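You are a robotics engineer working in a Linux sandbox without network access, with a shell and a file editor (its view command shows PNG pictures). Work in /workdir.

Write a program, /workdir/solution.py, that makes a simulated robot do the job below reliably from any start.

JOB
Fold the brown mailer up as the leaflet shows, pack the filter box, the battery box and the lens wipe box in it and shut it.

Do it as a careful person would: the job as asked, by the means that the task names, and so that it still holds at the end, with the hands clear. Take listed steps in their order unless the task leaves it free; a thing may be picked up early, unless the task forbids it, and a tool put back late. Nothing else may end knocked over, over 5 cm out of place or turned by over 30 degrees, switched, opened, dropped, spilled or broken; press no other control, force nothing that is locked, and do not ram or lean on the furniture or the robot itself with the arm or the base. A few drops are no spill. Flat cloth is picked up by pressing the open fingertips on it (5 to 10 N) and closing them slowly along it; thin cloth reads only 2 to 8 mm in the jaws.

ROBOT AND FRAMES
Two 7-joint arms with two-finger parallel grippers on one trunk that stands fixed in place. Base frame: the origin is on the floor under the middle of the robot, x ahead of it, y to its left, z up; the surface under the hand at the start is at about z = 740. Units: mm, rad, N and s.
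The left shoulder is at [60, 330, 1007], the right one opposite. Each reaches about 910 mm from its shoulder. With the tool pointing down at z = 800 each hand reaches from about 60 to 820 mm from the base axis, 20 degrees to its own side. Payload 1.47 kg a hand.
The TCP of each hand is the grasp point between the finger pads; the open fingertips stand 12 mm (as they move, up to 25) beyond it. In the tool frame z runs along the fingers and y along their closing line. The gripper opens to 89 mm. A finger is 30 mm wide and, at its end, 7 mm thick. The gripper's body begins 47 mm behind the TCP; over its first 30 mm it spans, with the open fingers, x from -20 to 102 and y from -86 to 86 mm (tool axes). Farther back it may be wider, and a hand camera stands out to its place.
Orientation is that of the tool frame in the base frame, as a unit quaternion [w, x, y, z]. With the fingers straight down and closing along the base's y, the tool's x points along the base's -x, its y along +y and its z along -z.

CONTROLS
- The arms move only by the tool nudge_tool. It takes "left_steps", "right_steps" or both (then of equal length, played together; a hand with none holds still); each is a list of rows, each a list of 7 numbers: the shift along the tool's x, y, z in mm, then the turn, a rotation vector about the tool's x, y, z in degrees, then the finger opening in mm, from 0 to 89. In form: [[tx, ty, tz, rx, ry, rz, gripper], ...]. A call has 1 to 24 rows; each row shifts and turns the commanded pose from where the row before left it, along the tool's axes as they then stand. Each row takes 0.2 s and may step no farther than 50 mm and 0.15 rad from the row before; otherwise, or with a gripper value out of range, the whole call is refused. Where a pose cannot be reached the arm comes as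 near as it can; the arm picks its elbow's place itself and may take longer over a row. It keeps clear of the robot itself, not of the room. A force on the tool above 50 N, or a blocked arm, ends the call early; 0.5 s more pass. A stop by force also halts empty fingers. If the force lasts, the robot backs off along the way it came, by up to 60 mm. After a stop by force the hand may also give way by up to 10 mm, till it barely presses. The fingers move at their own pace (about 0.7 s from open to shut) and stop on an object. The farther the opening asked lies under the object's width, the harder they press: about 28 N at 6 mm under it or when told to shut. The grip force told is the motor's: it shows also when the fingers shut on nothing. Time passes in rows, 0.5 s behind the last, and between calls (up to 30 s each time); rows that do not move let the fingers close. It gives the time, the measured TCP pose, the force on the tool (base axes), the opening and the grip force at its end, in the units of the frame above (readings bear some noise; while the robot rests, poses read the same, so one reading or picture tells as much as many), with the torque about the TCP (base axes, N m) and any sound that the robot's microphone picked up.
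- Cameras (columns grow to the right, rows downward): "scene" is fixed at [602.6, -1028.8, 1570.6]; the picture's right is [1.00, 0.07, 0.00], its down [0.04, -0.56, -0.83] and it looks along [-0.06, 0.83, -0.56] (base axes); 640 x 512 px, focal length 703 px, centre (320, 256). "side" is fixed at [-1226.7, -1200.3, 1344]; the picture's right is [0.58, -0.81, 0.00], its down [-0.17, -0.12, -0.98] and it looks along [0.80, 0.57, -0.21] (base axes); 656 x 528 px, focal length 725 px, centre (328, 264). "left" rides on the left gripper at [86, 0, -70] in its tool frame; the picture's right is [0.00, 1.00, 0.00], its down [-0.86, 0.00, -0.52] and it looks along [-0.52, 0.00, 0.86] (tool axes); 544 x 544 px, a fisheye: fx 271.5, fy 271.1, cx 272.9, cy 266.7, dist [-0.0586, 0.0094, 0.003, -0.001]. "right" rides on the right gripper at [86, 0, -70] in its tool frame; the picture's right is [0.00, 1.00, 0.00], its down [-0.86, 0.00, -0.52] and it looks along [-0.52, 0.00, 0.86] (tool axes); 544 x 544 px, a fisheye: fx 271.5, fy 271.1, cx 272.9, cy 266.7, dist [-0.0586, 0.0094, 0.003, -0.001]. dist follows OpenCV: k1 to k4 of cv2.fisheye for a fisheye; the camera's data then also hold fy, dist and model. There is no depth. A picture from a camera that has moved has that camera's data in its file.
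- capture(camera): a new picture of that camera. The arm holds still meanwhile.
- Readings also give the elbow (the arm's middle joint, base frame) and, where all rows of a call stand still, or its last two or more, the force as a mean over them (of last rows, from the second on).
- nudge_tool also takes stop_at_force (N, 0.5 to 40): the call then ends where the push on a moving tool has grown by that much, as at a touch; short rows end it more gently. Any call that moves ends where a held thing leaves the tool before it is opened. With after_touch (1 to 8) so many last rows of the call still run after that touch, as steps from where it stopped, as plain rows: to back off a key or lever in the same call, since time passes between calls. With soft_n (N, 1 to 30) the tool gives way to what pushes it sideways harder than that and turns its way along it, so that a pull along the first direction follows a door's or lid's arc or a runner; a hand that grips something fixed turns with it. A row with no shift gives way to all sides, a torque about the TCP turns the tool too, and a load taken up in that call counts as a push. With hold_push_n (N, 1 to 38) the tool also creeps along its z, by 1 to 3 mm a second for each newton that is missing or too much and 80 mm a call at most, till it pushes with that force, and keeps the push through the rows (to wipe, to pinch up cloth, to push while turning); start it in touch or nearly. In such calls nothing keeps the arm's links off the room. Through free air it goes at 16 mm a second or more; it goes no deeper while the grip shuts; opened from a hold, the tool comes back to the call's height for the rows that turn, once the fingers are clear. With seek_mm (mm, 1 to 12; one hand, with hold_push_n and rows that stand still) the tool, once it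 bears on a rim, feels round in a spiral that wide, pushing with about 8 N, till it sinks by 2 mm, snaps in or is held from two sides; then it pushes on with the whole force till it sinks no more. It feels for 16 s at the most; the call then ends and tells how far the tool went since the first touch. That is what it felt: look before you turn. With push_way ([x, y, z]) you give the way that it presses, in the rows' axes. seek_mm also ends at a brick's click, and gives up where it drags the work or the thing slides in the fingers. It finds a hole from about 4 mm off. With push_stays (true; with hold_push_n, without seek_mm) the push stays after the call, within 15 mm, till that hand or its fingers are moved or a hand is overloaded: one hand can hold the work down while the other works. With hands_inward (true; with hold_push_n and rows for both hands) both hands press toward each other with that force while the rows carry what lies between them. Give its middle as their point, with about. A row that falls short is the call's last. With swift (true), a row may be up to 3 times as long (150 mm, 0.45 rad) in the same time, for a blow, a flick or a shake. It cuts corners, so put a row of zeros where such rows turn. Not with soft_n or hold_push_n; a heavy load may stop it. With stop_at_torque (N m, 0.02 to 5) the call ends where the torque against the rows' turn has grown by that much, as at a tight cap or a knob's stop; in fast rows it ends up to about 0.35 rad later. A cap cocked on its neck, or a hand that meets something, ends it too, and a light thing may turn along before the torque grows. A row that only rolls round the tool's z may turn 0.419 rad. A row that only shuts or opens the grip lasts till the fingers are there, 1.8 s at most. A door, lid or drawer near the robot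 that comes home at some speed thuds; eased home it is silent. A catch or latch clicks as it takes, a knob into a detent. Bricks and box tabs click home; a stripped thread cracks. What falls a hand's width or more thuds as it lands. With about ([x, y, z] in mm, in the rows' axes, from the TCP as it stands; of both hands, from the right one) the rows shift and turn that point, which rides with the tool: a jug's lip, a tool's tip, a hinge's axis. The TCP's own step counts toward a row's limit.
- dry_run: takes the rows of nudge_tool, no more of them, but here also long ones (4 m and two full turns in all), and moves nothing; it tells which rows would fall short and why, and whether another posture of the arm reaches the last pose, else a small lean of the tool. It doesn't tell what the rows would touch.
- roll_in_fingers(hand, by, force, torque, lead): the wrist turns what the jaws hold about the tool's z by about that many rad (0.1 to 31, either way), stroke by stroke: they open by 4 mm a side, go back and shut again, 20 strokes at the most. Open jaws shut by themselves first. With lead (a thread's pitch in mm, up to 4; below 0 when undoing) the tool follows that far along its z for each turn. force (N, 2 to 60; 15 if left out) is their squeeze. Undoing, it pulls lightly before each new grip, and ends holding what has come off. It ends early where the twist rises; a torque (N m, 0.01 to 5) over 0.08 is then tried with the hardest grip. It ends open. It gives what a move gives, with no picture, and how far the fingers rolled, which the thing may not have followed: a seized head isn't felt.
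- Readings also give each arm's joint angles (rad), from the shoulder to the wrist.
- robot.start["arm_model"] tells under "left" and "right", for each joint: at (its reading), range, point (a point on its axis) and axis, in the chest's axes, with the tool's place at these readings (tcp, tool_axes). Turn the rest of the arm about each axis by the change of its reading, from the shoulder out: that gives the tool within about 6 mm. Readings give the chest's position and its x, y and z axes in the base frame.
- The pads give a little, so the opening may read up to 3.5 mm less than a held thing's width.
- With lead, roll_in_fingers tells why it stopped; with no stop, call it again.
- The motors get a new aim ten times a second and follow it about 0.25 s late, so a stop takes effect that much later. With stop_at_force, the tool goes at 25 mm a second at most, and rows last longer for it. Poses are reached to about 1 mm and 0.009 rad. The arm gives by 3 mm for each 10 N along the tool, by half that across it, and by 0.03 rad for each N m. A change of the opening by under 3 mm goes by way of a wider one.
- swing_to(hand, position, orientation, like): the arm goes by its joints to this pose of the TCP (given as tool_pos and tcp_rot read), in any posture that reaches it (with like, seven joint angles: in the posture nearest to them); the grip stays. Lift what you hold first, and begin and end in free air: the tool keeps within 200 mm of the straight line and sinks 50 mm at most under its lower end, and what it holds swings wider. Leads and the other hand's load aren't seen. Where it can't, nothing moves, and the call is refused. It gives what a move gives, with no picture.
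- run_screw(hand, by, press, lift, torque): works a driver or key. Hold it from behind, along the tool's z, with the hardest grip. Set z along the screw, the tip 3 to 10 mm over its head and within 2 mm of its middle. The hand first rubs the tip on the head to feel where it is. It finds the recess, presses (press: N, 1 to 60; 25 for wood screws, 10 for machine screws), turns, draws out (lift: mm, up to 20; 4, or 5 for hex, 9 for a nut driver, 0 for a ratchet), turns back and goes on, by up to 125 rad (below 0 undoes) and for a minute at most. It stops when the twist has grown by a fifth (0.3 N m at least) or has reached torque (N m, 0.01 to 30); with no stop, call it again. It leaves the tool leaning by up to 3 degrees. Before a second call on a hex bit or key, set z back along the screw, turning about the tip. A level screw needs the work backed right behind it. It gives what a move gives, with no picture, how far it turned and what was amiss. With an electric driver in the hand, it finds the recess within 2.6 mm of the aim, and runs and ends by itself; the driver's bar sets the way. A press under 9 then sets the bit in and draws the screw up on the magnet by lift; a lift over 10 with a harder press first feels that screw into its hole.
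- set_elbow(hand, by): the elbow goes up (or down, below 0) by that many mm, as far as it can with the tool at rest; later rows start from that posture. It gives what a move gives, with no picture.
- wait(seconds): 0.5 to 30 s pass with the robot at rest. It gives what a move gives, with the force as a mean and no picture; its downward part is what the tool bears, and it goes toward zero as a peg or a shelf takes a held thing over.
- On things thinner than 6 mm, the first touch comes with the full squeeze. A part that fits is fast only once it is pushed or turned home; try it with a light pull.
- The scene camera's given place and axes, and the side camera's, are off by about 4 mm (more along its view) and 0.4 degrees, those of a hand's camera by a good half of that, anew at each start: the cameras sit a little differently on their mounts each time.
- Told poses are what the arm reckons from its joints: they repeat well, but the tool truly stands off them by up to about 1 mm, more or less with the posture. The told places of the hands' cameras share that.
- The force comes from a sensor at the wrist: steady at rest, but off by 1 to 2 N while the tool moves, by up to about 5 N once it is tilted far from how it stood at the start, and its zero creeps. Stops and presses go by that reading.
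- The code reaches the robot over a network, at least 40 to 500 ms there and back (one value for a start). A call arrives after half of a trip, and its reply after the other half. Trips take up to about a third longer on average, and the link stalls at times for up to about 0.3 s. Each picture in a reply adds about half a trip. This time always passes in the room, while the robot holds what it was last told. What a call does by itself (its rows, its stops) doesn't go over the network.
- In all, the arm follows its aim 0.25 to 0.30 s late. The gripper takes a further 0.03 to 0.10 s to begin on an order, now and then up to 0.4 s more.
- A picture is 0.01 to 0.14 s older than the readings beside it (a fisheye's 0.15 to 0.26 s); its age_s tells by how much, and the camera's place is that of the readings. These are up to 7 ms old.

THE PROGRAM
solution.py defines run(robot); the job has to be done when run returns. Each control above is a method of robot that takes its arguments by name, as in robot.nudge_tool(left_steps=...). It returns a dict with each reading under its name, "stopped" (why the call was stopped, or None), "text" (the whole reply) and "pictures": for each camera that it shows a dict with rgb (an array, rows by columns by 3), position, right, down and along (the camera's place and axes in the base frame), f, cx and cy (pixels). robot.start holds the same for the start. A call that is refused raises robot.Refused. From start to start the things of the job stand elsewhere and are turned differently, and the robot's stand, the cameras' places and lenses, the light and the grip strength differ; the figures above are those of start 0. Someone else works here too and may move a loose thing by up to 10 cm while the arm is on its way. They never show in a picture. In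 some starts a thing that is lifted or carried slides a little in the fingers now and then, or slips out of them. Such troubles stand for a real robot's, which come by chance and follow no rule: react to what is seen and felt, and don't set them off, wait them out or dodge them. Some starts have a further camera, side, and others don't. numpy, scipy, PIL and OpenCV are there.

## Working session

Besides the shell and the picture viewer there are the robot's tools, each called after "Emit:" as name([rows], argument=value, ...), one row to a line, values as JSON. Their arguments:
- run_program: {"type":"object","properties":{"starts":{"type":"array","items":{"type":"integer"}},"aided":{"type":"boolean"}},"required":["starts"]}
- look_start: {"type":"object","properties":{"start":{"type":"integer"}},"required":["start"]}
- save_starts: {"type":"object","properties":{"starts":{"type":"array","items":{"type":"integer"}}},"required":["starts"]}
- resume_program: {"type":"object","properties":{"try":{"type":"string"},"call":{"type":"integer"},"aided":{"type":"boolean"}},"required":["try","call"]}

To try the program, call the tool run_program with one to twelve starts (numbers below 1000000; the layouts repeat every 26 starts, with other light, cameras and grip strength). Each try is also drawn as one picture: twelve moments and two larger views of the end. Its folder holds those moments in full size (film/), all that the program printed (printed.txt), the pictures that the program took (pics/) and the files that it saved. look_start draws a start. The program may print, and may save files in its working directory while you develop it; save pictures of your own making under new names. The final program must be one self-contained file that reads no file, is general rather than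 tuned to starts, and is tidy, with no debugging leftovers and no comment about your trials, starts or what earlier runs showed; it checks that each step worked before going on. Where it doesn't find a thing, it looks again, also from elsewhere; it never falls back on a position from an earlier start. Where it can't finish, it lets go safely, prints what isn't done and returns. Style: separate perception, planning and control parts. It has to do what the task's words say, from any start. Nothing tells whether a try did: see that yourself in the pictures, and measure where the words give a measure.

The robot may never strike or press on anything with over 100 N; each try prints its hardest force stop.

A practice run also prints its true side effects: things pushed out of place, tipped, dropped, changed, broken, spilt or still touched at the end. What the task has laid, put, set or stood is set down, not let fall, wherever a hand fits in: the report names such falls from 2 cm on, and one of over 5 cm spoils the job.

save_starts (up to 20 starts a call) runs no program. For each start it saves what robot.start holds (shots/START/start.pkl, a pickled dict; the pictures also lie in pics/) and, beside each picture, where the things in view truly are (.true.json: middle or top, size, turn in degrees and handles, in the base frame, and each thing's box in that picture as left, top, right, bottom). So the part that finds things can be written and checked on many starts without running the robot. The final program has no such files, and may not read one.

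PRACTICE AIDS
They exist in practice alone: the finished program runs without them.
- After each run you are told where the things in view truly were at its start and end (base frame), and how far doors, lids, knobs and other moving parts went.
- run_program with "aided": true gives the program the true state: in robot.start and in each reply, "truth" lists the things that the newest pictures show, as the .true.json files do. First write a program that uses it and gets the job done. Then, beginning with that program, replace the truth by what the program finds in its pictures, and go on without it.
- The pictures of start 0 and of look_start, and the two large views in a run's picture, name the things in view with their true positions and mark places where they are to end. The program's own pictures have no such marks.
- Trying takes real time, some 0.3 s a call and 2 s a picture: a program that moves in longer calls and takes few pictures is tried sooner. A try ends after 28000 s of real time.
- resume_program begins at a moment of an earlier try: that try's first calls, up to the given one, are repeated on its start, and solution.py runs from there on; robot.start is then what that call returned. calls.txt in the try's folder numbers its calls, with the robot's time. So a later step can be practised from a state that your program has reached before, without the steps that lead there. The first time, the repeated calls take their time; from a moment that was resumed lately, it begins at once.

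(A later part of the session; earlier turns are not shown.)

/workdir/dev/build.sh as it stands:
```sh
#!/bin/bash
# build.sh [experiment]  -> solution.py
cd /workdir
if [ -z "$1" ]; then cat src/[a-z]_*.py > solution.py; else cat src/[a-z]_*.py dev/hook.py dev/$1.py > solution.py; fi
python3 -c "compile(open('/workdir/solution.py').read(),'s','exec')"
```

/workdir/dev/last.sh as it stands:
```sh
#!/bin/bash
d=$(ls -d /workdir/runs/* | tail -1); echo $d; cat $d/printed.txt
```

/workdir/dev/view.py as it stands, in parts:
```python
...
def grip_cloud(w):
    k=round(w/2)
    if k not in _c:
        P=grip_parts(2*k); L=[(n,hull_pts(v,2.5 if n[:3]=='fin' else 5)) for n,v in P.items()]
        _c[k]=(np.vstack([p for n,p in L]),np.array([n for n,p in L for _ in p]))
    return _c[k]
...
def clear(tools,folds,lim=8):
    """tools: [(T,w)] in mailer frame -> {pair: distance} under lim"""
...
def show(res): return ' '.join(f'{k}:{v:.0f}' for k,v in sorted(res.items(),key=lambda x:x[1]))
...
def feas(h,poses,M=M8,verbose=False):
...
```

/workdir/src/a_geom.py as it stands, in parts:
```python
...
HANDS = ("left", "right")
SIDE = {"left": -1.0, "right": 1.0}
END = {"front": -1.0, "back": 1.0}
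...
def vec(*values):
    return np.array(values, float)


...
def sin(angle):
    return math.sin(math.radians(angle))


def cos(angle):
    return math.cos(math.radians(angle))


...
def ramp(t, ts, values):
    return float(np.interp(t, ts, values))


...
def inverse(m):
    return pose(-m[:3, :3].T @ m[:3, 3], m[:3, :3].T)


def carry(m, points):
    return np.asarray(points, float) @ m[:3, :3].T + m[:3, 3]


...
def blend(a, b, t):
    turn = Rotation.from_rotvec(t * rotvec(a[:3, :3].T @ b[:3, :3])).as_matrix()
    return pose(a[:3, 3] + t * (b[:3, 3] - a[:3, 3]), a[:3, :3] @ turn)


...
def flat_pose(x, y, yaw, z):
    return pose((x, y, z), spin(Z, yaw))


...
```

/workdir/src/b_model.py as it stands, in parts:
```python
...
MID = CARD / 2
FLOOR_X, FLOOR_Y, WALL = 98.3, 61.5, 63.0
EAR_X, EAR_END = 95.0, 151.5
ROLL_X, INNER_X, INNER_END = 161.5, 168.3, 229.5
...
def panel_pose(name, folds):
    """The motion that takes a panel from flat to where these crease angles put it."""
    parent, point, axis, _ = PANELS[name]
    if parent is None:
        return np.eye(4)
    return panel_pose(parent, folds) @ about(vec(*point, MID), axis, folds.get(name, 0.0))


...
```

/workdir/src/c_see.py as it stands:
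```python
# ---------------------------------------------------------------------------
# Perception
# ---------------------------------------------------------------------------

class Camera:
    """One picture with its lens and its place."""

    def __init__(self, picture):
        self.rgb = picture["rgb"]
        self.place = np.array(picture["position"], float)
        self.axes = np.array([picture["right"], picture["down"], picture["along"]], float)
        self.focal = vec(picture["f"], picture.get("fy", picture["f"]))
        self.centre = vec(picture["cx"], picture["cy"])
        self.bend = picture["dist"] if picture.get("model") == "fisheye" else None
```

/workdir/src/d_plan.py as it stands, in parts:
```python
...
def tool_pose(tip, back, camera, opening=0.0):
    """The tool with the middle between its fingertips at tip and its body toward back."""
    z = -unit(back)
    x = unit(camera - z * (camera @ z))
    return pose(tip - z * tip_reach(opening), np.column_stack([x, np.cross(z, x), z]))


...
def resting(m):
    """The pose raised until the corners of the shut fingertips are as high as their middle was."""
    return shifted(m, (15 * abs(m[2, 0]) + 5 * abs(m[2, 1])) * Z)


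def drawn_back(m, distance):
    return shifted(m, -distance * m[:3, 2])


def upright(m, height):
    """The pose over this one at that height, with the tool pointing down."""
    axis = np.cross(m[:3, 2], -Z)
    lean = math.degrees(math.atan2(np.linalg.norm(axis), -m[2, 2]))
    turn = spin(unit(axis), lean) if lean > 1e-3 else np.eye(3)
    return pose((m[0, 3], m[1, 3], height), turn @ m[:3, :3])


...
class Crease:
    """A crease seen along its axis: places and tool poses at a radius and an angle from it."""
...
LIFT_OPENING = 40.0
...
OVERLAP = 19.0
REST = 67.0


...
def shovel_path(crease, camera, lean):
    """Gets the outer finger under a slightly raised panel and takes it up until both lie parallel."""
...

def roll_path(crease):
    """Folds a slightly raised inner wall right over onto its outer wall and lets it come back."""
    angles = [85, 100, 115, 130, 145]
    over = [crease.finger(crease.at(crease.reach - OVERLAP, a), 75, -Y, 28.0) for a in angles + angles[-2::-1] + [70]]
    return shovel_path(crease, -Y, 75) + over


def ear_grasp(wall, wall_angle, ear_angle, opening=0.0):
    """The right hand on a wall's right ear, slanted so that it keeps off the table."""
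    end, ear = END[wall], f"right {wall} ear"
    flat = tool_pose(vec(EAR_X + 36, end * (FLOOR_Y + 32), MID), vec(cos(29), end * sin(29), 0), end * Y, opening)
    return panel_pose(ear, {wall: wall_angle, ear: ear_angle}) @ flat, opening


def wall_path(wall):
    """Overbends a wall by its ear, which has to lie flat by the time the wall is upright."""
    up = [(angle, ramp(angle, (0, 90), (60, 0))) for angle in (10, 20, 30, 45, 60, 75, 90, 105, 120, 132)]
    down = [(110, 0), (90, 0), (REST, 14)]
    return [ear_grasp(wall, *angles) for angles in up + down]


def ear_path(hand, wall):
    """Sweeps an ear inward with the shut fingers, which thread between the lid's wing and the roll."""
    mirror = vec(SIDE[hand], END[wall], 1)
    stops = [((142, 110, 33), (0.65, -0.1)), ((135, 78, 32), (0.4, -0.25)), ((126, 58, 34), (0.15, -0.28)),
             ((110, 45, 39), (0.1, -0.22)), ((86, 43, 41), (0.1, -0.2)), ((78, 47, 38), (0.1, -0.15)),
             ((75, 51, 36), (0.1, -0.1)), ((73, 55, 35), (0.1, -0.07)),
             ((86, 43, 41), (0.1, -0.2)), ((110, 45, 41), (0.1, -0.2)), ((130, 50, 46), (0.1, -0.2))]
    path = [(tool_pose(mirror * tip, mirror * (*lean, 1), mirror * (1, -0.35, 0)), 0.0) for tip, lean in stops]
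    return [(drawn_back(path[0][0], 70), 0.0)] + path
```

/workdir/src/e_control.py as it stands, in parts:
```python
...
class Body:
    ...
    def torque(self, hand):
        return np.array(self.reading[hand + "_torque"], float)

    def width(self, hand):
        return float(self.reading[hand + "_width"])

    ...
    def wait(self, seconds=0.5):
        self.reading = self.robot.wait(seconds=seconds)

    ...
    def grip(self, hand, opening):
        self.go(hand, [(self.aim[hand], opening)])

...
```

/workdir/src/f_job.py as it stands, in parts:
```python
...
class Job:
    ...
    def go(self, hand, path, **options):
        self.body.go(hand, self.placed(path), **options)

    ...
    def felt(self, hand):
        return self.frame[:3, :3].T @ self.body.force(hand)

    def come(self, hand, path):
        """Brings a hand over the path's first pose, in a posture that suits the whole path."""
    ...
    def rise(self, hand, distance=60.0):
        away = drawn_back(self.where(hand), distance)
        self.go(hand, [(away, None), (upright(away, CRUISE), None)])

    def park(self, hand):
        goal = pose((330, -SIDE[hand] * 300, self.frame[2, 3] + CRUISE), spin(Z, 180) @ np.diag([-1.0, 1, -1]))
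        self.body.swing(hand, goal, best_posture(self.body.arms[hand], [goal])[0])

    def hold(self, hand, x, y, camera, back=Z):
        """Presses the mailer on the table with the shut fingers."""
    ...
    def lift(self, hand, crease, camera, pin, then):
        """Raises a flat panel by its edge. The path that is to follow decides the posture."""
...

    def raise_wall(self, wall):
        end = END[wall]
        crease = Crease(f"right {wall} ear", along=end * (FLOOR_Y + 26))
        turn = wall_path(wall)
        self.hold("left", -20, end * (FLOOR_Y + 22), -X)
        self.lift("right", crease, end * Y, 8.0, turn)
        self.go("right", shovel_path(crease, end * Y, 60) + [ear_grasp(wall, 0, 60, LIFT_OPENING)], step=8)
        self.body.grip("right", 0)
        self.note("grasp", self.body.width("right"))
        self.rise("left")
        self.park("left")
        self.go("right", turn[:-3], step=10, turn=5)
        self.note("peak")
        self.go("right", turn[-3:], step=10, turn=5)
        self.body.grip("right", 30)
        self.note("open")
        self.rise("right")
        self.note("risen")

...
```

```bash
cd /workdir; dev/last.sh | head -24; ls runs/023_start8/pics runs/023_start8/film
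```

```text
/workdir/runs/023_start8
125.1 touched [0.7 1.2 0.7] | M[519  -4 741] y-88 t0 Rbe=14 Rfe=14 b=59 f=65
128.1 held [0.9 0.8 0.1] [-2.6  0.1 25.6] | M[519  -4 741] y-88 t0 Rbe=14 Rfe=14 b=59 f=65
134.5 ear [-3.1 -1.6  0.3] | Lfe=12 M[519  -4 741] y-88 t0 Rbe=14 Rfe=14 b=59 f=82
135.9 ear [-1.4 -2.   0.8] | Lfe=41 M[519  -4 741] y-88 t0 Rbe=14 Rfe=14 b=59 f=92
137.1 ear [-1.9 -1.3  0.3] | Lfe=95 M[519  -4 741] y-88 t0 Rbe=14 Rfe=14 b=59 f=86
138.5 ear [-1.4 -0.2  0.4] | Lfe=130 M[519  -4 741] y-88 t0 Rbe=14 Rfe=14 b=59 f=65
139.6 ear [-0.8  0.3  0.6] | Lfe=142 M[519  -4 741] y-88 t0 Rbe=14 Rfe=14 b=59 f=60
141.2 ear [-1.   0.6  1.1] | Lfe=147 M[519  -4 741] y-88 t0 Rbe=14 Rfe=14 b=59 f=58
142.0 ear [-1.4  0.3  0.6] | Lfe=153 M[519  -4 741] y-88 t0 Rbe=14 Rfe=14 b=59 f=55
143.2 ear [-0.8  0.   0.3] | Lfe=125 M[519  -4 741] y-88 t0 Rbe=14 Rfe=14 b=59 f=54
145.4 ear [-0.6  0.1  0.3] | Lfe=93 M[519  -4 741] y-88 t0 Rbe=14 Rfe=14 b=59 f=54
146.5 ear [-0.7 -0.4 -0.1] | Lfe=82 M[519  -4 741] y-88 t0 Rbe=14 Rfe=14 b=59 f=54
155.1 ear [-2.9  1.8  0.4] | Lbe=15 M[519  -4 741] y-88 t0 Rbe=14 Rfe=14 b=79 f=54
156.5 ear [-9.8  1.7  1.4] | Lbe=41 Llidw=12 M[522  -6 742] y-90 t0 Rbe=14 Rfe=14 b=86 f=54
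157.6 ear [-3.6  1.4  0.9] | Lbe=81 Lfe=82 Llidw=56 M[523  -6 741] y-90 t0 Rbe=14 Rfe=14 b=71 f=54
159.0 ear [-3.7  0.6  0.2] | Lbe=117 Lfe=82 Llidw=84 M[523  -6 741] y-90 t0 Rbe=14 Rfe=14 b=65 f=54
160.0 ear [-1.2 -0.7  0.8] | Lbe=129 Lfe=82 Llidw=41 M[523  -6 741] y-90 t0 Rbe=14 Rfe=14 b=57 f=54
160.8 ear [-0.9 -0.4  0.3] | Lbe=134 Lfe=82 Llidw=41 M[523  -6 741] y-90 t0 Rbe=14 Rfe=14 b=52 f=54
161.6 ear [-1.   0.4  0.4] | Lbe=139 Lfe=82 Llidw=41 M[523  -6 741] y-90 t0 Rbe=14 Rfe=14 b=47 f=54
162.8 ear [-0.8 -0.1  0.3] | Lbe=113 Lfe=82 Llidw=41 M[523  -6 741] y-90 t0 Rbe=14 Rfe=14 b=47 f=54
164.2 ear [-0.9  0.4  0.1] | Lbe=86 Lfe=82 M[523  -6 741] y-90 t0 Rbe=14 Rfe=14 b=47 f=54
165.4 ear [-0.6  1.   0. ] | Lbe=72 Lfe=82 M[523  -6 741] y-90 t0 Rbe=14 Rfe=14 b=47 f=54
183.7 touched [0.6 2.3 2.6] | Lbe=72 Lfe=82 Llidw=41 M[522  -6 741] y-90 t0 Rfe=14 b=48 f=55
runs/023_start8/film:
00_116s.png
01_123s.png
02_131s.png
03_147s.png
04_155s.png
05_164s.png
06_173s.png
07_184s.png
08_194s.png
09_217s.png
10_228s.png
11_228s.png

runs/023_start8/pics:
146_scene.json
146_scene.png
```

```bash
cd /workdir; grep -l "13[5-9]" runs/*/printed.txt; for r in 012 013 014 015; do echo == $r; grep -E "f=1[23][0-9]|fwall=1[23]|ro[a-z]*=13" runs/${r}_start8/printed.txt | head -12 | cut -c1-200; done
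```

```text
runs/004_start8/printed.txt
runs/011_start8/printed.txt
runs/012_start8/printed.txt
runs/021_start8/printed.txt
runs/022_start8/printed.txt
runs/023_start8/printed.txt
== 012
== 013
== 014
== 015
```

```bash
cd /workdir; for r in 011 012; do echo == $r; cat runs/${r}_start8/printed.txt | cut -c1-230 | head -34; done; grep -E "peak|open|risen" runs/021_start8/printed.txt runs/01[6-9]_start8/printed.txt runs/020_start8/printed.txt
```

```text
== 011
STOP stopped in row 5 (left hand): the force on the tool changed by as much as w
 left 5.8 [515.  132.  766.7] F [-7.7  3.9 20.4] w 0.0
[[-1.  -0.   0. ]
 [-0.   1.   0.1]
 [-0.   0.1 -1. ]]
STOP stopped in row 5 (right hand): the force on the tool changed by as much as 
1.2439850369912622
(-132, -1) [-131.9    1.4] [0.4 1. ] 0.0
(-119, -1) [-120.4    1.1] [-3.2  2.3] 0.0
(-118, 5) [-119.2    4.9] [-2.1 -1.4] 2.0
(-117, 15) [-115.7   16.1] [ 0.6 -0.3] 1.2
(-111, 28) [-110.6   29.1] [ 0.2 -0.4] 1.2
(-102, 40) [-101.5   42. ] [ 0.3 -0.3] 1.2
(-88, 47) [-87.6  47.7] [ 0.3 -0.1] 1.2
(-74, 48) [-73.6  49.2] [0.4 0.1] 1.2
(-135, 55) [-134.7   56. ] [-0.1 -0.4] 1.2
   rest 1.2 [-0.4  0.1]
(-130, 20) [-129.8   20.9] [ 0.2 -0.1] 1.2
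(-77, 42) [-75.8  43.2] [ 0.4 -0.2] 1.2
(-62, 45) [-60.6  45.3] [ 0.4 -0.3] 1.2
(-135, 55) [-133.9   55.7] [-0.1 -0.3] 1.2
   rest 1.2 [0.1 0.3]
(-125, 25) [-124.    25.5] [ 0.3 -0.2] 1.2
(-62, 45) [-60.5  45.5] [0.5 0.1] 1.1
(-46, 42) [-45.4  43.1] [0.  0.1] 1.1
(-135, 55) [-134.2   56.2] [ 0.1 -0.1] 1.1
   rest 1.1 [0.3 0. ]
   rest 1.1
(-62, 45) [-60.8  45.6] [0.1 0.5] 1.1
(-36, 37) [-35.5  36.7] [ 0.2 -0.2] 1.1
(-135, 55) [-134.7   56.7] [0.8 0.6] 1.1
   rest 1.1 [-0.  0.]
(-62, 45) [-61.5  46. ] [-0.1 -0.1] 1.1
(-36, 37) [-36.1  37.5] [ 0.3 -0.1] 1.1
== 012
STOP stopped in row 7 (left hand): the force on the tool changed by as much as w
 left 8.0 [574.9  -1.5 765.4] F [ 3.2  3.4 19.3] w 0.0
[[-1.  -0.   0. ]
 [-0.   1.   0.1]
 [-0.   0.1 -1. ]]
STOP stopped in row 5 (right hand): the force on the tool changed by as much as 
1.1985918819526662
(-132, -1) [-132.3    1.3] [0.6 2.1] -0.0
(-119, -1) [-123.4    1.3] [-6.8  4.8] -0.0
(-118, 5) [-122.8    4.4] [-6.9 -0.5] 2.7
(-117, 15) [-121.5   13.1] [-7.7 -1.4] 8.0
(-111, 28) [-118.3   26.2] [-11.3  -0.3] 12.7
(-102, 40) [-107.9   39.7] [-9.8  2.7] 37.5
(-88, 47) [-94.8  51.4] [-14.8  14.3] 53.1
(-74, 48) [-77.7  60.7] [-13.   26.6] 71.1
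(-135, 55) [-135.2   55.4] [-0.2 -0.4] 35.3
   rest 35.3 [-12.   27.2]
(-130, 20) [-129.7   20.1] [ 0.3 -0.1] 35.3
(-77, 42) [-77.6  42.8] [-2.7  0.7] 72.0
(-62, 45) [-64.   45.9] [-4.6  1.6] 86.3
(-135, 55) [-134.9   55.2] [-0.   0.2] 43.7
   rest 43.7 [-2.9  1.4]
(-125, 25) [-125.2   25.9] [ 0.5 -0.4] 43.7
(-62, 45) [-63.6  44.9] [-3.9 -0.7] 86.7
(-46, 42) [-48.4  43. ] [-4.6  0. ] 106.7
(-135, 55) [-135.1   55.2] [0.4 0.1] 55.0
   rest 55.0 [-4.3  0. ]
   rest 54.9
(-62, 45) [-62.7  46.3] [-2.4  1.1] 88.6
(-36, 37) [-38.   38.1] [-4.1  1.2] 122.6
(-135, 55) [-136.   56.] [ 0.4 -0.1] 64.0
   rest 64.0 [-3.9  0.8]
(-62, 45) [-63.2  46.2] [-1.5 -0.3] 88.4
(-36, 37) [-38.1  38.2] [-3.6  0.8] 122.0
runs/021_start8/printed.txt: 53.0 peak | M[519  -4 742] y-88 t0 f=132
runs/021_start8/printed.txt: 57.6 open | M[519  -3 742] y-88 t0 Rfe=14 f=66
runs/021_start8/printed.txt: 60.2 risen | M[519  -3 742] y-88 t0 Rfe=14 f=66
runs/021_start8/printed.txt:108.8 peak | M[518  -4 742] y-88 t0 Rfe=14 b=131 f=65
runs/021_start8/printed.txt:113.3 open | M[519  -4 741] y-88 t0 Rbe=14 Rfe=14 b=59 f=65
runs/021_start8/printed.txt:116.0 risen | M[519  -4 741] y-88 t0 Rbe=14 Rfe=14 b=59
```

```bash
cd /workdir; sed -n 35,70p runs/012_start8/printed.txt | cut -c1-200; echo; for r in 013 014 015; do echo == $r;  cut -c1-180 runs/${r}_start8/printed.txt | head -28; done
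```

```text
(-135, 55) [-136.    55.7] [0.3 0.2] 65.5
   rest 65.5 [-3.8  1. ]
(-62, 45) [-62.9  46.5] [-1.  0.] 88.5
(-39, 39) [-41.1  40.3] [-2.6 -0.2] 117.5
(-25, 26) [-27.8  31.3] [-12.4  10.7] 137.7
(-39, 39) [-41.1  40.7] [-1.6  0.3] 117.5
(-135, 55) [-136.5   56.3] [0.4 0. ] 67.4
   rest 67.4 [-2.  -0.1]
(-135, 80) [-136.    81.9] [ 0.4 -0.1] 67.4
(-35, 80) [-36.2  82. ] [ 0.4 -0.3] 67.4
(-55, 80) [-56.6  82.1] [0.2 0. ] 67.4
(-62, 45) [-63.2  46.5] [0.7 0. ] 67.4
(-100, 45) [-101.8   47.1] [0.7 0.7] 43.9
(-120, 45) [-121.7   45.8] [0. 0.] 58.8
(-135, 30) [-136.2   31.2] [0.9 1.1] 44.1
(-145, 20) [-145.2   21.1] [1.3 0.8] 28.7
(-150, 15) [-149.4   16.1] [3.3 0.5] 21.7
(-150, 100) [-151.2  101.1] [0.3 0.2] 47.5
   rest 47.5 M[519  -4 741] y-88 t0 Rfe=-1 f=48

== 013
 24.7 lift 0.7 3.7 | M[521  -3 742] y-88 t0
 29.2 lifted [  1.4 -16.7   2.8] | Lout=1 M[535  -2 752] y-88 t10 b=10 f=13
 35.1 front | M[534  -1 741] y-88 t0 f=55
 53.8 lift -2.3 1.2 | M[536  -2 742] y-88 t0
 58.5 lifted [0.1 0.3 0.3] | M[536  -2 742] y-88 t0
 61.7 grasp 0.0 | M[536  -2 742] y-88 t0
 68.3 turn [-0.6  0.2 -0.7] [-5.  5.  6.] | M[536  -2 742] y-88 t0 f=55
 69.7 turn [-0.6  0.9 -1. ] [-1. 15. 12.] | M[536  -2 742] y-88 t0 f=55
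 70.9 turn [-0.8  0.6 -1.2] [ 0. 11.  7.] | M[536  -2 742] y-88 t0 f=55
 72.4 turn [-0.4  1.2 -1.6] [12. 16. 13.] | M[536  -2 742] y-88 t0 f=55
 73.8 turn [-0.5  1.7 -2.5] [22. 18. 21.] | M[536  -2 742] y-88 t0 f=55
 75.2 turn [ 0.1  1.5 -2.1] [24. 15. 19.] | M[536  -2 742] y-88 t0 f=55
 76.5 turn [-0.4  1.3 -1.8] [16. 14. 16.] | M[536  -2 742] y-88 t0 f=55
 77.7 turn [ 0.4  1.5 -1.9] [24. 12. 19.] | M[536  -2 742] y-88 t0 f=55
 78.9 turn [ 0.3  1.5 -1.9] [24.  9. 19.] | M[536  -2 742] y-88 t0 f=55
 80.1 turn [ 0.4  2.1 -2.1] [28.  7. 27.] | M[536  -2 742] y-88 t0 f=55
 81.7 turn [-0.3  1.5 -2.4] [26. 10. 19.] | M[536  -2 742] y-88 t0 f=55
 83.1 turn [-0.1  1.3 -2.2] [23. 12. 15.] | M[536  -2 742] y-88 t0 f=55
 84.9 turn [-0.1  1.1 -1.6] [15. 13. 13.] | M[536  -2 742] y-88 t0 f=55
 88.8 back | M[536  -2 742] y-88 t0 f=55
   pic scene M[536  -2 742] y-88 t0 f=55
== 014
 13.6 touched [0.9 1.  6.1] | M[519  -3 741] y-88 t0
 15.2 held [1.4 2.  5.1] [-6.1 -6.7 18.4] | M[520  -3 741] y-88 t0
 24.4 lift 0.8 4.8 | M[520  -3 741] y-88 t0
 28.4 lifted [-0.2 -0.3  0.4] | M[522  -4 741] y-88 t0
 31.0 peak [0.3 1.1 0.1] | M[522  -4 741] y-88 t0
 37.9 front | M[521  -4 741] y-88 t0
 46.4 touched [ 0.6  0.8 -0.3] | M[522  -4 741] y-88 t0
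 48.0 held [ 1.6  3.  -0.6] [-3.5 -6.1 18.4] | M[523  -4 742] y-88 t0
 56.9 lift 0.7 8.4 | M[524  -4 742] y-88 t0
 60.9 lifted [10.  -5.9 12.9] | M[524  -4 742] y-88 t0 Rbe=56
TROUBLE a move was stopped: stopped in row 1 (left hand): the force on the tool passed its limit at 50 N (the readings are from after the stop); the commanded pose is now the measu
   pic scene M[526  18 741] y-85 t0 Rbe=24
== 015
 13.7 touched [ 0.2  0.4 -0.6] | M[519  -3 741] y-88 t0
   press [-4.8  3.3 -7.3] [  2.5  -2.2 -16. ]
   press [ 1.2 -1.1 -4.8] [-4.   2.5 -6.8]
   press [-2.   1.2 -2.1] [-0.6  0.7 -5.1]
 17.3 held [ -3.5  -5.  -14.8] [-0.6  0.7 18.9] | M[519  -2 741] y-88 t0
 26.6 lift 0.8 [-0.2 -4.4  3.4] | M[522  -2 741] y-88 t0
 27.4 lift 0.8 [ 0.8 -4.9  3.8] | M[524  -2 741] y-88 t0
 28.1 lift 0.8 [ 0.2 -4.6  4.1] | M[526  -2 741] y-88 t0
 29.9 lifting [ 0.8 -2.8 -1.4] | M[530  -2 742] y-87 t0 f=2
 31.1 lifting [-0.1  0.3 -0.2] | M[530  -2 741] y-87 t0
 32.5 lifting [ 0.1 -0.3  0.1] | M[530  -2 741] y-87 t0
 33.9 lifting [ 0.2  0.1 -0.3] | M[530  -2 741] y-87 t0
 35.3 lifting [ 0.1 -0.5 -0.2] | M[530  -2 741] y-87 t0
 36.6 lifting [-0.1 -0.3 -0.2] | M[530  -2 741] y-87 t0
 38.2 lifting [ 0.5 -0.  -0.2] | M[530  -2 741] y-87 t0
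 39.8 lifting [ 0.2 -0.2 -0.2] | M[530  -2 741] y-87 t0
 41.0 bend [0.4 0.3 0. ] | M[530  -2 741] y-87 t0
 42.4 bend [ 0.3  0.3 -0.4] | M[530  -2 741] y-87 t0
 43.5 bend [ 0.2 -0.1 -0.3] | M[530  -2 741] y-87 t0
 44.7 bend [ 0.1  0.4 -0.4] | M[530  -2 741] y-87 t0
 46.0 bend [ 0.1  0.3 -0.2] | M[530  -2 741] y-87 t0
 46.8 bend [ 0.4  0.2 -0.5] | M[530  -2 741] y-87 t0
 47.8 bend [ 0.3  0.3 -0.6] | M[530  -2 741] y-87 t0
 48.8 bend [ 0.1 -0.2 -0.6] | M[530  -2 741] y-87 t0
 49.8 bend [-0.3  0.4 -0.1] | M[530  -2 741] y-87 t0
 50.7 bend [ 0.2  0.3 -0.5] | M[530  -2 741] y-87 t0
 51.9 bend [ 0.4 -0.  -0.3] | M[530  -2 741] y-87 t0
 53.1 bend [ 0.4  0.3 -0.2] | M[530  -2 741] y-87 t0
```

```bash
cd /workdir; sed -n 17,27p runs/021_start8/calls.txt; cat > dev/x2.py <<'E'
def run(robot):
    job=Job(robot); job.frame=flat_pose(519.3,-2.8,-87.8,740); b=job.body
    b.opening['right']=0
    job.note('start',b.width('right'))
    job.go('right',[ear_grasp('front',136,0)],step=10,turn=5); job.note('136',job.felt('right'),b.torque('right')*100)
    job.go('right',[ear_grasp('front',142,0)],step=10,turn=5); job.note('142',job.felt('right'),b.torque('right')*100)
    for i in range(4):
        b.wait(8); job.note('wait',job.felt('right'),b.torque('right')*100)
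    job.go('right',[ear_grasp('front',a,0) for a in (120,105,90)],step=10,turn=5); job.note('90')
    b.grip('right',89); job.note('open')
    for i in range(3):
        b.wait(5); job.note('wait')
E
dev/build.sh x2
```

```text
17 45.0 s swing_to
18 49.0 s nudge_tool
19 53.0 s nudge_tool
20 56.6 s nudge_tool
21 57.6 s nudge_tool
22 60.2 s nudge_tool
23 62.8 s swing_to
24 62.9 s capture
25 66.0 s swing_to
26 68.4 s nudge_tool
27 70.0 s nudge_tool
```

Emit:
resume_program(try="021_start8", call=19, aided=true)

```text
start 8: the program ran to its end; ended at 110 s after 11 calls; force stops 0; side effects: none; picture: runs/024_start8/film.png
truly, at the start (base frame, mm): brown mailer middle [519.0, -3.0, 741.0], turned -88.0 degrees; filter box middle [422.0, 283.0, 748.0], turned 164.0 degrees; brown mailer inside top [523.0, -2.0, 743.0], turned -88.0 degrees; battery box middle [412.0, -294.0, 751.0], turned -157.0 degrees; lens wipe box middle [686.0, -254.0, 749.0], turned 56.0 degrees; brown mailer right inner wall middle [526.0, -202.0, 741.0], turned to 0.0 degrees (shut 90.0, open 0.0); brown mailer right wall top middle [525.0, -167.0, 741.0], turned to 0.0 degrees (shut 90.0, open 0.0); brown mailer right front ear middle [432.0, -128.0, 741.0], turned to -0.0 degrees (shut 90.0, open 0.0); brown mailer right outer wall middle [524.0, -133.0, 741.0], turned to 0.0 degrees (shut 90.0, open 0.0); brown mailer right back ear middle [615.0, -122.0, 741.0], turned to 0.0 degrees (shut 90.0, open 0.0); brown mailer left front ear middle [423.0, 116.0, 741.0], turned to -0.0 degrees (shut 90.0, open 0.0); brown mailer front wall middle [426.0, -6.0, 741.0], turned to 0.0 degrees (shut 90.0, open 0.0); brown mailer left outer wall middle [515.0, 127.0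, 741.0], turned to 0.0 degrees (shut 90.0, open 0.0); brown mailer left wall top middle [513.0, 162.0, 741.0], turned to 0.0 degrees (shut 90.0, open 0.0); brown mailer left inner wall middle [512.0, 196.0, 741.0], turned to 0.0 degrees (shut 90.0, open 0.0); brown mailer right lid wing middle [708.0, -106.0, 741.0], turned to 0.0 degrees (shut 90.0, open 0.0)
truly, at the end (base frame, mm): brown mailer middle [521.0, -4.0, 741.0], turned -89.0 degrees; filter box middle [422.0, 283.0, 748.0], turned 164.0 degrees; brown mailer inside top [525.0, -4.0, 743.0], turned -89.0 degrees; battery box middle [412.0, -294.0, 751.0], turned -157.0 degrees; lens wipe box middle [686.0, -254.0, 749.0], turned 56.0 degrees; brown mailer right front ear middle [462.0, -127.0, 772.0], turned to 9.2 degrees (shut 90.0, open 0.0); brown mailer right wall top middle [524.0, -169.0, 742.0], turned to 0.1 degrees (shut 90.0, open 0.0); brown mailer right outer wall middle [523.0, -134.0, 742.0], turned to 0.5 degrees (shut 90.0, open 0.0); brown mailer right inner wall middle [524.0, -203.0, 743.0], turned to 0.2 degrees (shut 90.0, open 0.0); brown mailer front wall middle [455.0, -5.0, 772.0], turned to 82.1 degrees (shut 90.0, open 0.0); brown mailer right back ear middle [615.0, -125.0, 742.0], turned to 1.2 degrees (shut 90.0, open 0.0); brown mailer back wall middle [614.0, -2.0, 741.0], turned to 0.0 degrees (shut 90.0, open 0.0); brown mailer right lid wing middle [708.0, -111.0, 742.0], turned to 0.9 degrees (shut 90.0, open 0.0); brown mailer left front ear middle [453.0, 118.0, 771.0], turned to -1.2 degrees (shut 90.0, open 0.0); brown mailer lid middle [705.0, -1.0, 742.0], turned to 0.0 degrees (shut 90.0, open 0.0); brown mailer left outer wall middle [519.0, 126.0, 742.0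], turned to 0.1 degrees (shut 90.0, open 0.0)
truly, parts that move: brown mailer right inner wall turns from 90 (shut) to 0 (open) degrees: 0 at the start, 0 to 1 on the way, 0.2 at the end; brown mailer right wall top turns from 90 (shut) to 0 (open) degrees: 0 at the start, -0.1 to 0.1 on the way, 0.1 at the end; brown mailer right front ear turns from 90 (shut) to 0 (open) degrees: -0 at the start, -1.8 to 68.7 on the way, 9.2 at the end; brown mailer right outer wall turns from 90 (shut) to 0 (open) degrees: 0 at the start, -1.3 to 0.5 on the way, 0.5 at the end; brown mailer right back ear turns from 90 (shut) to 0 (open) degrees: 0 at the start, 0 to 1.2 on the way, 1.2 at the end; brown mailer left front ear turns from 90 (shut) to 0 (open) degrees: -0 at the start, -4.6 to -0 on the way, -1.2 at the end; brown mailer front wall turns from 90 (shut) to 0 (open) degrees: 0 at the start, -0.1 to 137.9 on the way, 82.1 at the end; brown mailer left outer wall turns from 90 (shut) to 0 (open) degrees: 0 at the start, 0 to 0.3 on the way, 0.1 at the end
 53.0 start 3.3 | M[519  -4 742] y-88 t0 f=132
 53.8 136 [0.8 0.8 2.4] [23. -6. 16.] | M[520  -3 741] y-88 t0 f=135
 54.8 142 [ 1.  -3.  14.7] [ -18. -110.    6.] | Lfe=-3 M[522  -2 743] y-88 t1 Rfe=-1 Rout=-1 f=138
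 63.3 wait [ 0.3 -3.1 14.5] [ -27. -108.   10.] | Lfe=-4 M[522  -2 743] y-88 t1 Rfe=-1 Rin=1 Rout=-1 f=138
 71.9 wait [ 0.2 -2.6 14. ] [ -29. -105.   11.] | Lfe=-4 M[522  -2 743] y-88 t1 Rfe=-2 Rin=1 Rout=-1 f=138
 80.4 wait [-0.1 -2.4 13.9] [ -34. -105.   10.] | Lfe=-5 M[523  -2 743] y-88 t1 Rfe=-2 Rout=-1 f=138
 89.0 wait [ 0.  -2.  13.7] [ -34. -104.   13.] | Lfe=-5 M[523  -2 743] y-88 t1 Rfe=-2 Rout=-1 f=138
 91.7 90 | Lfe=-1 M[521  -4 742] y-89 t0 Rbe=1 Rfe=1 f=90
 93.1 open | Lfe=-1 M[521  -4 741] y-89 t0 Rbe=1 Rfe=9 f=82
 98.7 wait | Lfe=-1 M[521  -4 741] y-89 t0 Rbe=1 Rfe=9 f=82
104.2 wait | Lfe=-1 M[521  -4 741] y-89 t0 Rbe=1 Rfe=9 f=82
109.8 wait | Lfe=-1 M[521  -4 741] y-89 t0 Rbe=1 Rfe=9 f=82
```

```bash
cd /workdir; cat > dev/x2.py <<'E'
def run(robot):
    job=Job(robot); job.frame=flat_pose(519.3,-2.8,-87.8,740); b=job.body
    b.opening['right']=0
    def G(*angles): job.go('right',[ear_grasp('front',a,0) for a in angles],step=10,turn=5)
    def test(tag):
        G(115,100); b.grip('right',70); b.wait(1); job.note(tag)
    test('at once')
    for peak,t in((130,10),(130,30),(130,30),(141,1),(141,20)):
        b.grip('right',0); G(115,peak); b.wait(t); job.note('  held',job.felt('right')); test(f'{peak} for {t}')
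E
dev/build.sh x2
```

```text
(no output)
```

Emit:
resume_program(try="021_start8", call=19, aided=true)

```text
start 8: the program ran to its end; ended at 194 s after 33 calls; force stops 0; side effects: none; picture: runs/025_start8/film.png
truly, at the start (base frame, mm): brown mailer middle [519.0, -3.0, 741.0], turned -88.0 degrees; filter box middle [422.0, 283.0, 748.0], turned 164.0 degrees; brown mailer inside top [523.0, -2.0, 743.0], turned -88.0 degrees; battery box middle [412.0, -294.0, 751.0], turned -157.0 degrees; lens wipe box middle [686.0, -254.0, 749.0], turned 56.0 degrees; brown mailer right inner wall middle [526.0, -202.0, 741.0], turned to 0.0 degrees (shut 90.0, open 0.0); brown mailer right wall top middle [525.0, -167.0, 741.0], turned to 0.0 degrees (shut 90.0, open 0.0); brown mailer right front ear middle [432.0, -128.0, 741.0], turned to -0.0 degrees (shut 90.0, open 0.0); brown mailer right outer wall middle [524.0, -133.0, 741.0], turned to 0.0 degrees (shut 90.0, open 0.0); brown mailer right back ear middle [615.0, -122.0, 741.0], turned to 0.0 degrees (shut 90.0, open 0.0); brown mailer left front ear middle [423.0, 116.0, 741.0], turned to -0.0 degrees (shut 90.0, open 0.0); brown mailer front wall middle [426.0, -6.0, 741.0], turned to 0.0 degrees (shut 90.0, open 0.0); brown mailer left outer wall middle [515.0, 127.0, 741.0], turned to 0.0 degrees (shut 90.0, open 0.0); brown mailer left wall top middle [513.0, 162.0, 741.0], turned to 0.0 degrees (shut 90.0, open 0.0); brown mailer left inner wall middle [512.0, 196.0, 741.0], turned to 0.0 degrees (shut 90.0, open 0.0); brown mailer right lid wing middle [708.0, -106.0, 741.0], turned to 0.0 degrees (shut 90.0, open 0.0)
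truly, at the end (base frame, mm): brown mailer middle [524.0, 6.0, 742.0], turned -90.0 degrees; filter box middle [422.0, 283.0, 748.0], turned 164.0 degrees; brown mailer inside top [528.0, 6.0, 743.0], turned -90.0 degrees; battery box middle [412.0, -294.0, 751.0], turned -157.0 degrees; lens wipe box middle [686.0, -254.0, 749.0], turned 56.0 degrees; brown mailer right front ear middle [462.0, -116.0, 772.0], turned to 10.3 degrees (shut 90.0, open 0.0); brown mailer right wall top middle [522.0, -159.0, 742.0], turned to -0.2 degrees (shut 90.0, open 0.0); brown mailer right outer wall middle [523.0, -124.0, 742.0], turned to 0.1 degrees (shut 90.0, open 0.0); brown mailer right inner wall middle [522.0, -193.0, 742.0], turned to 0.2 degrees (shut 90.0, open 0.0); brown mailer right back ear middle [615.0, -117.0, 742.0], turned to 0.4 degrees (shut 90.0, open 0.0); brown mailer front wall middle [458.0, 6.0, 772.0], turned to 81.3 degrees (shut 90.0, open 0.0); brown mailer back wall middle [617.0, 5.0, 742.0], turned to -0.0 degrees (shut 90.0, open 0.0); brown mailer right lid wing middle [708.0, -106.0, 742.0], turned to 0.4 degrees (shut 90.0, open 0.0); brown mailer left front ear middle [458.0, 129.0, 771.0], turned to -1.3 degrees (shut 90.0, open 0.0); brown mailer lid middle [708.0, 4.0, 742.0], turned to 0.2 degrees (shut 90.0, open 0.0); brown mailer left outer wall middle [525.0, 136.0, 742.0], turned to 0.1 degrees (shut 90.0, open 0.0)
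truly, parts that move: brown mailer right inner wall turns from 90 (shut) to 0 (open) degrees: 0 at the start, 0 to 1.3 on the way, 0.2 at the end; brown mailer right wall top turns from 90 (shut) to 0 (open) degrees: 0 at the start, -0.2 to 1.1 on the way, -0.2 at the end; brown mailer right front ear turns from 90 (shut) to 0 (open) degrees: -0 at the start, -0.7 to 14.6 on the way, 10.3 at the end; brown mailer right outer wall turns from 90 (shut) to 0 (open) degrees: 0 at the start, -3.2 to 0.1 on the way, 0.1 at the end; brown mailer right back ear turns from 90 (shut) to 0 (open) degrees: 0 at the start, 0 to 0.4 on the way, 0.4 at the end; brown mailer left front ear turns from 90 (shut) to 0 (open) degrees: -0 at the start, -3.2 to -0 on the way, -1.3 at the end; brown mailer front wall turns from 90 (shut) to 0 (open) degrees: 0 at the start, 0 to 137.1 on the way, 81.3 at the end; brown mailer left outer wall turns from 90 (shut) to 0 (open) degrees: 0 at the start, 0 to 0.5 on the way, 0.1 at the end
 57.9 at once | M[520  -3 741] y-89 t0 Rfe=15 f=66
 71.7   held [-0.7  1.5 -0.7] | M[524   0 743] y-88 t2 b=2 f=128
 76.4 130 for 10 | M[522   0 742] y-89 t0 Rfe=11 f=74
110.2   held [-0.5  1.5 -0.7] | M[523   2 743] y-88 t2 b=2 f=128
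114.9 130 for 30 | M[522   1 742] y-89 t0 Rfe=11 f=74
148.6   held [-0.7  1.5 -1. ] | M[524   4 743] y-89 t2 b=2 f=128
153.4 130 for 30 | M[523   3 742] y-90 t0 Rfe=11 f=74
158.8   held [ 0.8 -3.  12.2] | Lfe=-3 M[526   7 745] y-89 t2 Rin=1 Rout=-3 Rtop=1 b=1 f=137
164.1 141 for 1 | Lfe=-1 M[524   4 742] y-90 t0 Rfe=11 f=79
188.4   held [-0.8 -2.1 10.8] | Lfe=-3 M[526   8 744] y-89 t1 Rin=1 Rout=-2 b=1 f=137
193.8 141 for 20 | Lfe=-1 M[524   6 742] y-90 t0 Rfe=10 f=81
```

```bash
cd /workdir
cat > /tmp/t1.py <<'E'
exec(open('/workdir/dev/view.py').read())
def ear_angle(T,w,hand,wall,wa):
    p,l=grip_cloud(w); q=carry(T,p); s=SIDE[hand]; e=END[wall]
    m=inverse(panel_pose(wall,{wall:wa})); q=carry(m,q)
    dx=s*q[:,0]-EAR_X; h=e*q[:,1]-FLOOR_Y; n=q[:,2]-MID; d=np.hypot(dx,n)
    top=np.interp(d,[0,32,56.5],[61.5,58.5,45.5]); k=(d<56.5)&(h<top)&(h>2)
    if not k.any(): return None
    a=np.degrees(np.arctan2(n,dx))[k]; i=a.argmax(); return round(a[i]+2),round(d[k][i]),round(h[k][i])
stops=[((146,92,20),(.75,.3)),((146,60,20),(.8,.1)),((133,40,20),(.75,-.15)),((113,29,20),(.55,-.25)),((94,29,20),(.3,-.3)),((80,41,20),(.2,-.3))]
P=[tool_pose(vec(*tip),vec(*lean,1),vec(1,0,0)) for tip,lean in stops]
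P=[drawn_back(P[0],70)]+P
H=resting(tool_pose(vec(-60,0,3),vec(-sin(15),0,cos(15)),-X))
for i in range(len(P)-1):
  for t in(0,.5,1)[:2+(i==len(P)-2)]:
    T=blend(P[i],P[i+1],t); out=''
    for wa in(70,82,95):
        f={'front':80,'back':wa,'right front ear':88}
        r=clear([(T,0),(H,0)],f,12); r={k:v for k,v in r.items() if 'right back ear' not in k and 'floor' not in k and k[0]!='1' and not(k[1:4]=='fin' and 'outer' in k)}
        out+=f' | {wa}: {ear_angle(T,0,"right","back",wa)} {show(r)}'
    print(i+t,out)
for h in HANDS:
  for w in END:
    m=vec(SIDE[h],END[w],1); Q=[tool_pose(m*tip,m*(*lean,1),m*(1,0,0)) for tip,lean in stops]; feas(h,[drawn_back(Q[0],70)]+Q)
E
python3 /tmp/t1.py
```

```text
0  | 70: None  | 82: None  | 95: None 
0.5  | 70: None  | 82: None  | 95: None 
1  | 70: (-11, 56, 45)  | 82: (-20, 56, 23)  | 95: (-25, 56, 19) 
1.5  | 70: (8, 51, 47)  | 82: (-2, 56, 40)  | 95: (-7, 56, 16) 
2  | 70: (26, 56, 40) 0fin1-right top:8 | 82: (18, 41, 27) 0fin1-right top:8 | 95: (10, 56, 16) 0fin1-right top:8
2.5  | 70: (42, 42, 19)  | 82: (36, 40, 24)  | 95: (29, 36, 29) 
3  | 70: (57, 45, 15)  | 82: (54, 42, 22)  | 95: (48, 38, 29) 0box-right wing:10
3.5  | 70: (72, 45, 11)  | 82: (70, 41, 20)  | 95: (67, 36, 28) 0body-right wing:10
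4  | 70: (86, 47, 8)  | 82: (86, 44, 18)  | 95: (85, 39, 27) 0body-right wing:-1 0kn-1-right wing:9
4.5  | 70: (101, 35, 15) 0kn1-right front ear:12 | 82: (102, 31, 22) 0kn1-right front ear:12 | 95: (104, 25, 28) 0body-right wing:-0 0kn-1-right wing:7 0lk-1-right wing:7 0kn1-right front ear:12
5  | 70: (117, 37, 14) 0kn1-right front ear:4 | 82: (119, 34, 20) 0kn1-right front ear:4 | 95: (124, 29, 27) 0body-right wing:1 0kn1-right front ear:4 0body-lid:8 0kn-1-right wing:8 0lk-1-right wing:9
5.5  | 70: (131, 36, 15) 0kn1-right front ear:6 | 82: (135, 33, 21) 0kn1-right front ear:6 | 95: (142, 29, 26) 0body-lid:-1 0body-right wing:-1 0lk-1-right wing:1 0kn-1-right wing:2 0kn-1-lid:3 0kn1-right front ear:6 0kn-1-back:10
6  | 70: (146, 37, 17) 0kn1-right front ear:9 | 82: (151, 35, 21) 0kn1-right front ear:9 0body-right wing:10 | 95: (159, 32, 24) 0lk-1-lid:-1 0body-right wing:-1 0lk-1-right wing:-1 0kn-1-right wing:-1 0kn-1-lid:-1 0body-lid:-1 0kn-1-back:4 0body-tuck:7 0kn1-right front ear:9 0fin-1-back:10
left cost 0.60 min [ -0.71  -0.68   0.38   2.01   0.26   0.4    0.15   0.   217.42] max [  0.     0.49   0.79   2.79   1.76   1.52   1.81   0.29 370.02]
left cost 0.30 min [  0.54   0.53  -1.22   1.22   0.62   0.47   0.63   0.   176.11] max [  1.32   0.92  -0.76   2.22   1.55   1.65   1.58   0.19 322.89]
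right cost 0.40 min [  -0.73   -0.61    0.35    1.96    0.24    0.45    0.21    0.   -296.51] max [   0.02    0.51    0.8     2.72    1.57    1.49    1.75    0.22 -143.95]
right cost 0.16 min [   0.07    0.39   -0.28    1.14    0.12    0.2     0.72    0.   -285.11] max [   0.52    0.82    0.09    2.24    1.16    1.55    1.78    0.13 -145.3 ]
```

```bash
cd /workdir; python3 - <<'E'
p='src/d_plan.py'; s=open(p).read()
a=s.index('def roll_path'); b=s.index('def ear_grasp')
s=s[:a]+s[b:]
a=s.index('def wall_path')
s=s[:a]+'''def wall_path(wall):
    """Overbends a wall by its ear, which has to lie flat by the time the wall is upright."""
    up = [(angle, ramp(angle, (0, 90), (60, 0))) for angle in (10, 20, 30, 45, 60, 75, 90, 105, 120, 138)]
    down = [(115, 0), (90, 0), (82, 12)]
    return [ear_grasp(wall, *angles) for angles in up], [ear_grasp(wall, *angles) for angles in down]


def ear_path(hand, wall):
    """Sweeps an ear inward with the shut fingers, low down and from under the lid's wing."""
    mirror = vec(SIDE[hand], END[wall], 1)
    inward = -0.25 if wall == "back" else -0.05
    stops = [((146, 92), (0.75, 0.3)), ((146, 60), (0.8, 0.1)), ((133, 40), (0.75, 0.6 * inward)),
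             ((113, 29), (0.55, inward)), ((94, 29), (0.3, inward)), ((80, 41), (0.2, inward))]
    path = [(tool_pose(mirror * (*tip, 20), mirror * (*lean, 1), mirror * X), 0.0) for tip, lean in stops]
    return [(drawn_back(path[0][0], 70), 0.0)] + path, path[-2:-5:-1]


def roll_folds(hand, outer, top, inner):
    return {f"{hand} outer": outer, f"{hand} top": top, f"{hand} inner": inner}


def inner_grasp(hand, outer, inner, opening=0.0):
    side = SIDE[hand]
    flat = tool_pose(vec(side * (INNER_END - OVERLAP), 0, MID), side * X, -Y, opening)
    return panel_pose(f"{hand} inner", roll_folds(hand, outer, 8, inner)) @ flat, opening


def side_path(hand):
    """Stands an outer wall up by its inner wall."""
    up = [(15, 56), (30, 45), (45, 35), (60, 25), (75, 17), (88, 10)]
    return [inner_grasp(hand, *angles) for angles in up], [inner_grasp(hand, *a) for a in ((70, 20), (52, 30))]


def straddle(hand, inner, outer):
    """The tool with its two pads ending at these places (outward, up) over a side wall."""
    a, b = (vec(SIDE[hand] * x, -3, z) for x, z in (inner, outer))
    opening = float(np.linalg.norm(b - a))
    return tool_pose((a + b) / 2, SIDE[hand] * np.cross(b - a, Y), -Y, opening), opening


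def roll_path(hand):
    """One finger pushes the inner wall over, the other backs the outer wall, and they close on both."""
    over = [(165, 135), (165, 95), (148, 98), (125, 106), (100, 108), (75, 101), (61, 88), (55, 73)]
    path = [straddle(hand, (x, z), (x + 45, z - 43)) for x, z in over]
    down = [(55.5, 65), (57, 58), (60, 51), (64, 45), (68, 40), (72, 35), (76, 31), (80, 28), (85, 25), (90, 23)]
    return path, [straddle(hand, (x, z), (100, min(30, z))) for x, z in down]

'''
s=s.replace("REST = 67.0\n","")
open(p,'w').write(s)
p='src/f_job.py'; s=open(p).read()
a=s.index('    def raise_wall')
s=s[:a]+'''    def overbend(self, hand, there, back, seconds=5.0):
        """Holds a crease bent past its mark until it has taken the fold, and eases it back."""
        self.go(hand, there, step=10, turn=5)
        self.body.wait(seconds)
        self.note("peak", self.felt(hand))
        self.go(hand, back, step=10, turn=5)

    def raise_wall(self, wall):
        end = END[wall]
        crease = Crease(f"right {wall} ear", along=end * (FLOOR_Y + 26))
        there, back = wall_path(wall)
        self.hold("left", -20, end * (FLOOR_Y + 22), -X)
        self.lift("right", crease, end * Y, 8.0, there)
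        self.go("right", shovel_path(crease, end * Y, 60) + [ear_grasp(wall, 0, 60, LIFT_OPENING)], step=8)
        self.body.grip("right", 0)
        self.note("grasp", self.body.width("right"))
        self.rise("left")
        self.park("left")
        self.overbend("right", there, back, 6.0)
        self.body.grip("right", 30)
        self.rise("right")
        self.note("risen")

    def hold_floor(self, hand):
        side = SIDE[hand]
        self.hold(hand, side * 55, 0, side * X, vec(side * sin(15), 0, cos(15)))

    def fold_ear(self, hand, wall):
        there, back = ear_path(hand, wall)
        self.come(hand, there)
        self.go(hand, there[:2])
        for stop in there[2:]:
            self.go(hand, [stop], step=8)
            self.note("ear", self.felt(hand))
        self.body.wait(4)
        self.go(hand, back, step=10)
        self.rise(hand)
        self.note("ear done")

    def raise_side(self, hand):
        crease = Crease(f"{hand} inner")
        there, back = side_path(hand)
        self.lift(hand, crease, -Y, 9.0, there)
        self.go(hand, shovel_path(crease, -Y, 75) + [inner_grasp(hand, 0, 67, LIFT_OPENING)], step=8)
        self.body.grip(hand, 0)
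        self.note("grasp", self.body.width(hand), self.felt(hand))
        self.overbend(hand, there, back, 3.0)
        self.body.grip(hand, 30)
        self.note("open", self.felt(hand))
        self.rise(hand)
        self.note("risen")

    def roll_side(self, hand):
        over, down = roll_path(hand)
        self.come(hand, over + down)
        self.go(hand, over[:2])
        for stop in over[2:] + down:
            self.go(hand, [stop], step=6, turn=4)
            self.note("roll", stop[1], self.body.width(hand), self.felt(hand))
        self.body.grip(hand, 0)
        self.note("pinch", self.body.width(hand), self.felt(hand), self.body.reading["text"][-200:])
        self.body.wait(4)
        self.body.grip(hand, 30)
        self.rise(hand)
        self.note("rolled")

'''
open(p,'w').write(s)
E
cat > /tmp/t2.py <<'E'
exec(open('/workdir/dev/view.py').read())
H=resting(tool_pose(vec(-55,0,3),vec(-sin(15),0,cos(15)),-X))
f={'front':80,'back':82,'right back ear':0}
for T,w in ear_path('right','front')[0]:
    r=clear([(T,0),(H,0)],f,12); print(show({k:v for k,v in r.items() if 'right front ear' not in k and 'floor' not in k}))
f={'front':88,'back':88,**{f'{h} {w} ear':88 for h in HANDS for w in END}}
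print('side')
for T,w in side_path('right')[0]:
    r=clear([(T,0),(H,0)],f,12); print(show({k:v for k,v in r.items() if 'floor' not in k}))
print('roll')
o,d=roll_path('right')
for T,w in o+d:
    r=clear([(T,w),(H,0)],f,8); print(round(w),round(math.degrees(math.atan2(-T[0,2],-T[2,2]))),show({k:v for k,v in r.items() if 'floor' not in k and k[0]!='1'}))
for h in HANDS:
    feas(h,[m for m,_ in side_path(h)[0]]); o,d=roll_path(h); feas(h,[m for m,_ in o+d])
E
python3 /tmp/t2.py
```

```text
0fin1-right outer:7 0fin-1-right outer:8 0fin-1-right top:8
0fin-1-right outer:8 0fin1-right outer:8
0fin-1-right outer:10 0fin1-right outer:10

0kn1-front:7
side
1body-left front ear:7 1body-left back ear:7 1kn1-left back ear:11 1kn-1-left front ear:11
1body-left front ear:7 1body-left back ear:7 1kn1-left back ear:11 1kn-1-left front ear:11
1body-left front ear:7 1body-left back ear:7 1kn1-left back ear:11 1kn-1-left front ear:11
1body-left front ear:7 1body-left back ear:7 1kn1-left back ear:11 1kn-1-left front ear:11
1body-left front ear:7 1body-left back ear:7 0box-tuck:9 1kn1-left back ear:11 1kn-1-left front ear:11
1body-left front ear:7 1body-left back ear:7 0box-tuck:9 1kn1-left back ear:11 1kn-1-left front ear:11
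roll
62 44 
62 44 
62 44 
62 44 
62 44 
62 44 
62 44 0fin-1-right back ear:8 0fin-1-right front ear:8
62 44 0fin-1-right back ear:2 0fin-1-right front ear:2
57 38 0fin-1-right back ear:1 0fin-1-right front ear:2
51 33 0fin-1-right back ear:2 0fin-1-right front ear:2
45 28 0fin-1-right back ear:2 0fin-1-right front ear:2
39 23 0fin-1-right front ear:2 0fin-1-right back ear:2
34 17 0fin-1-right back ear:2 0fin-1-right front ear:2
28 10 0fin-1-right front ear:1 0fin-1-right back ear:2
24 2 0fin-1-right back ear:2 0fin-1-right front ear:2
20 0 0fin-1-right front ear:2 0fin-1-right back ear:2
15 0 0fin-1-right front ear:2 0fin-1-right back ear:2
10 0 0fin-1-right front ear:2 0fin-1-right back ear:2
left cost 0.64 min [ -0.54  -0.01   0.69   1.75  -0.43   0.62  -2.84   0.   328.03] max [ -0.1    0.38   0.85   2.25   0.07   1.4   -2.3    0.23 371.02]
left cost 11.65 min [  1.52  -0.9   -2.47   1.79  -0.4    0.31  -3.05   0.   352.04] max [  2.98  -0.11  -1.17   2.34   0.08   1.4   -2.34   0.28 548.41]
right cost 1.19 min [  -0.55    0.05    0.68    1.7    -0.45    0.66   -2.9     0.   -209.38] max [ -0.1    0.38   0.86   2.19   0.02   1.4   -2.38   0.19 -80.46]
right cost 6.76 min [   1.48   -0.97   -2.38    1.74   -0.49    0.43   -3.05    0.   -307.53] max [  2.88   0.01  -1.23   2.24   0.17   1.4   -2.38   0.41 -97.9 ]
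```

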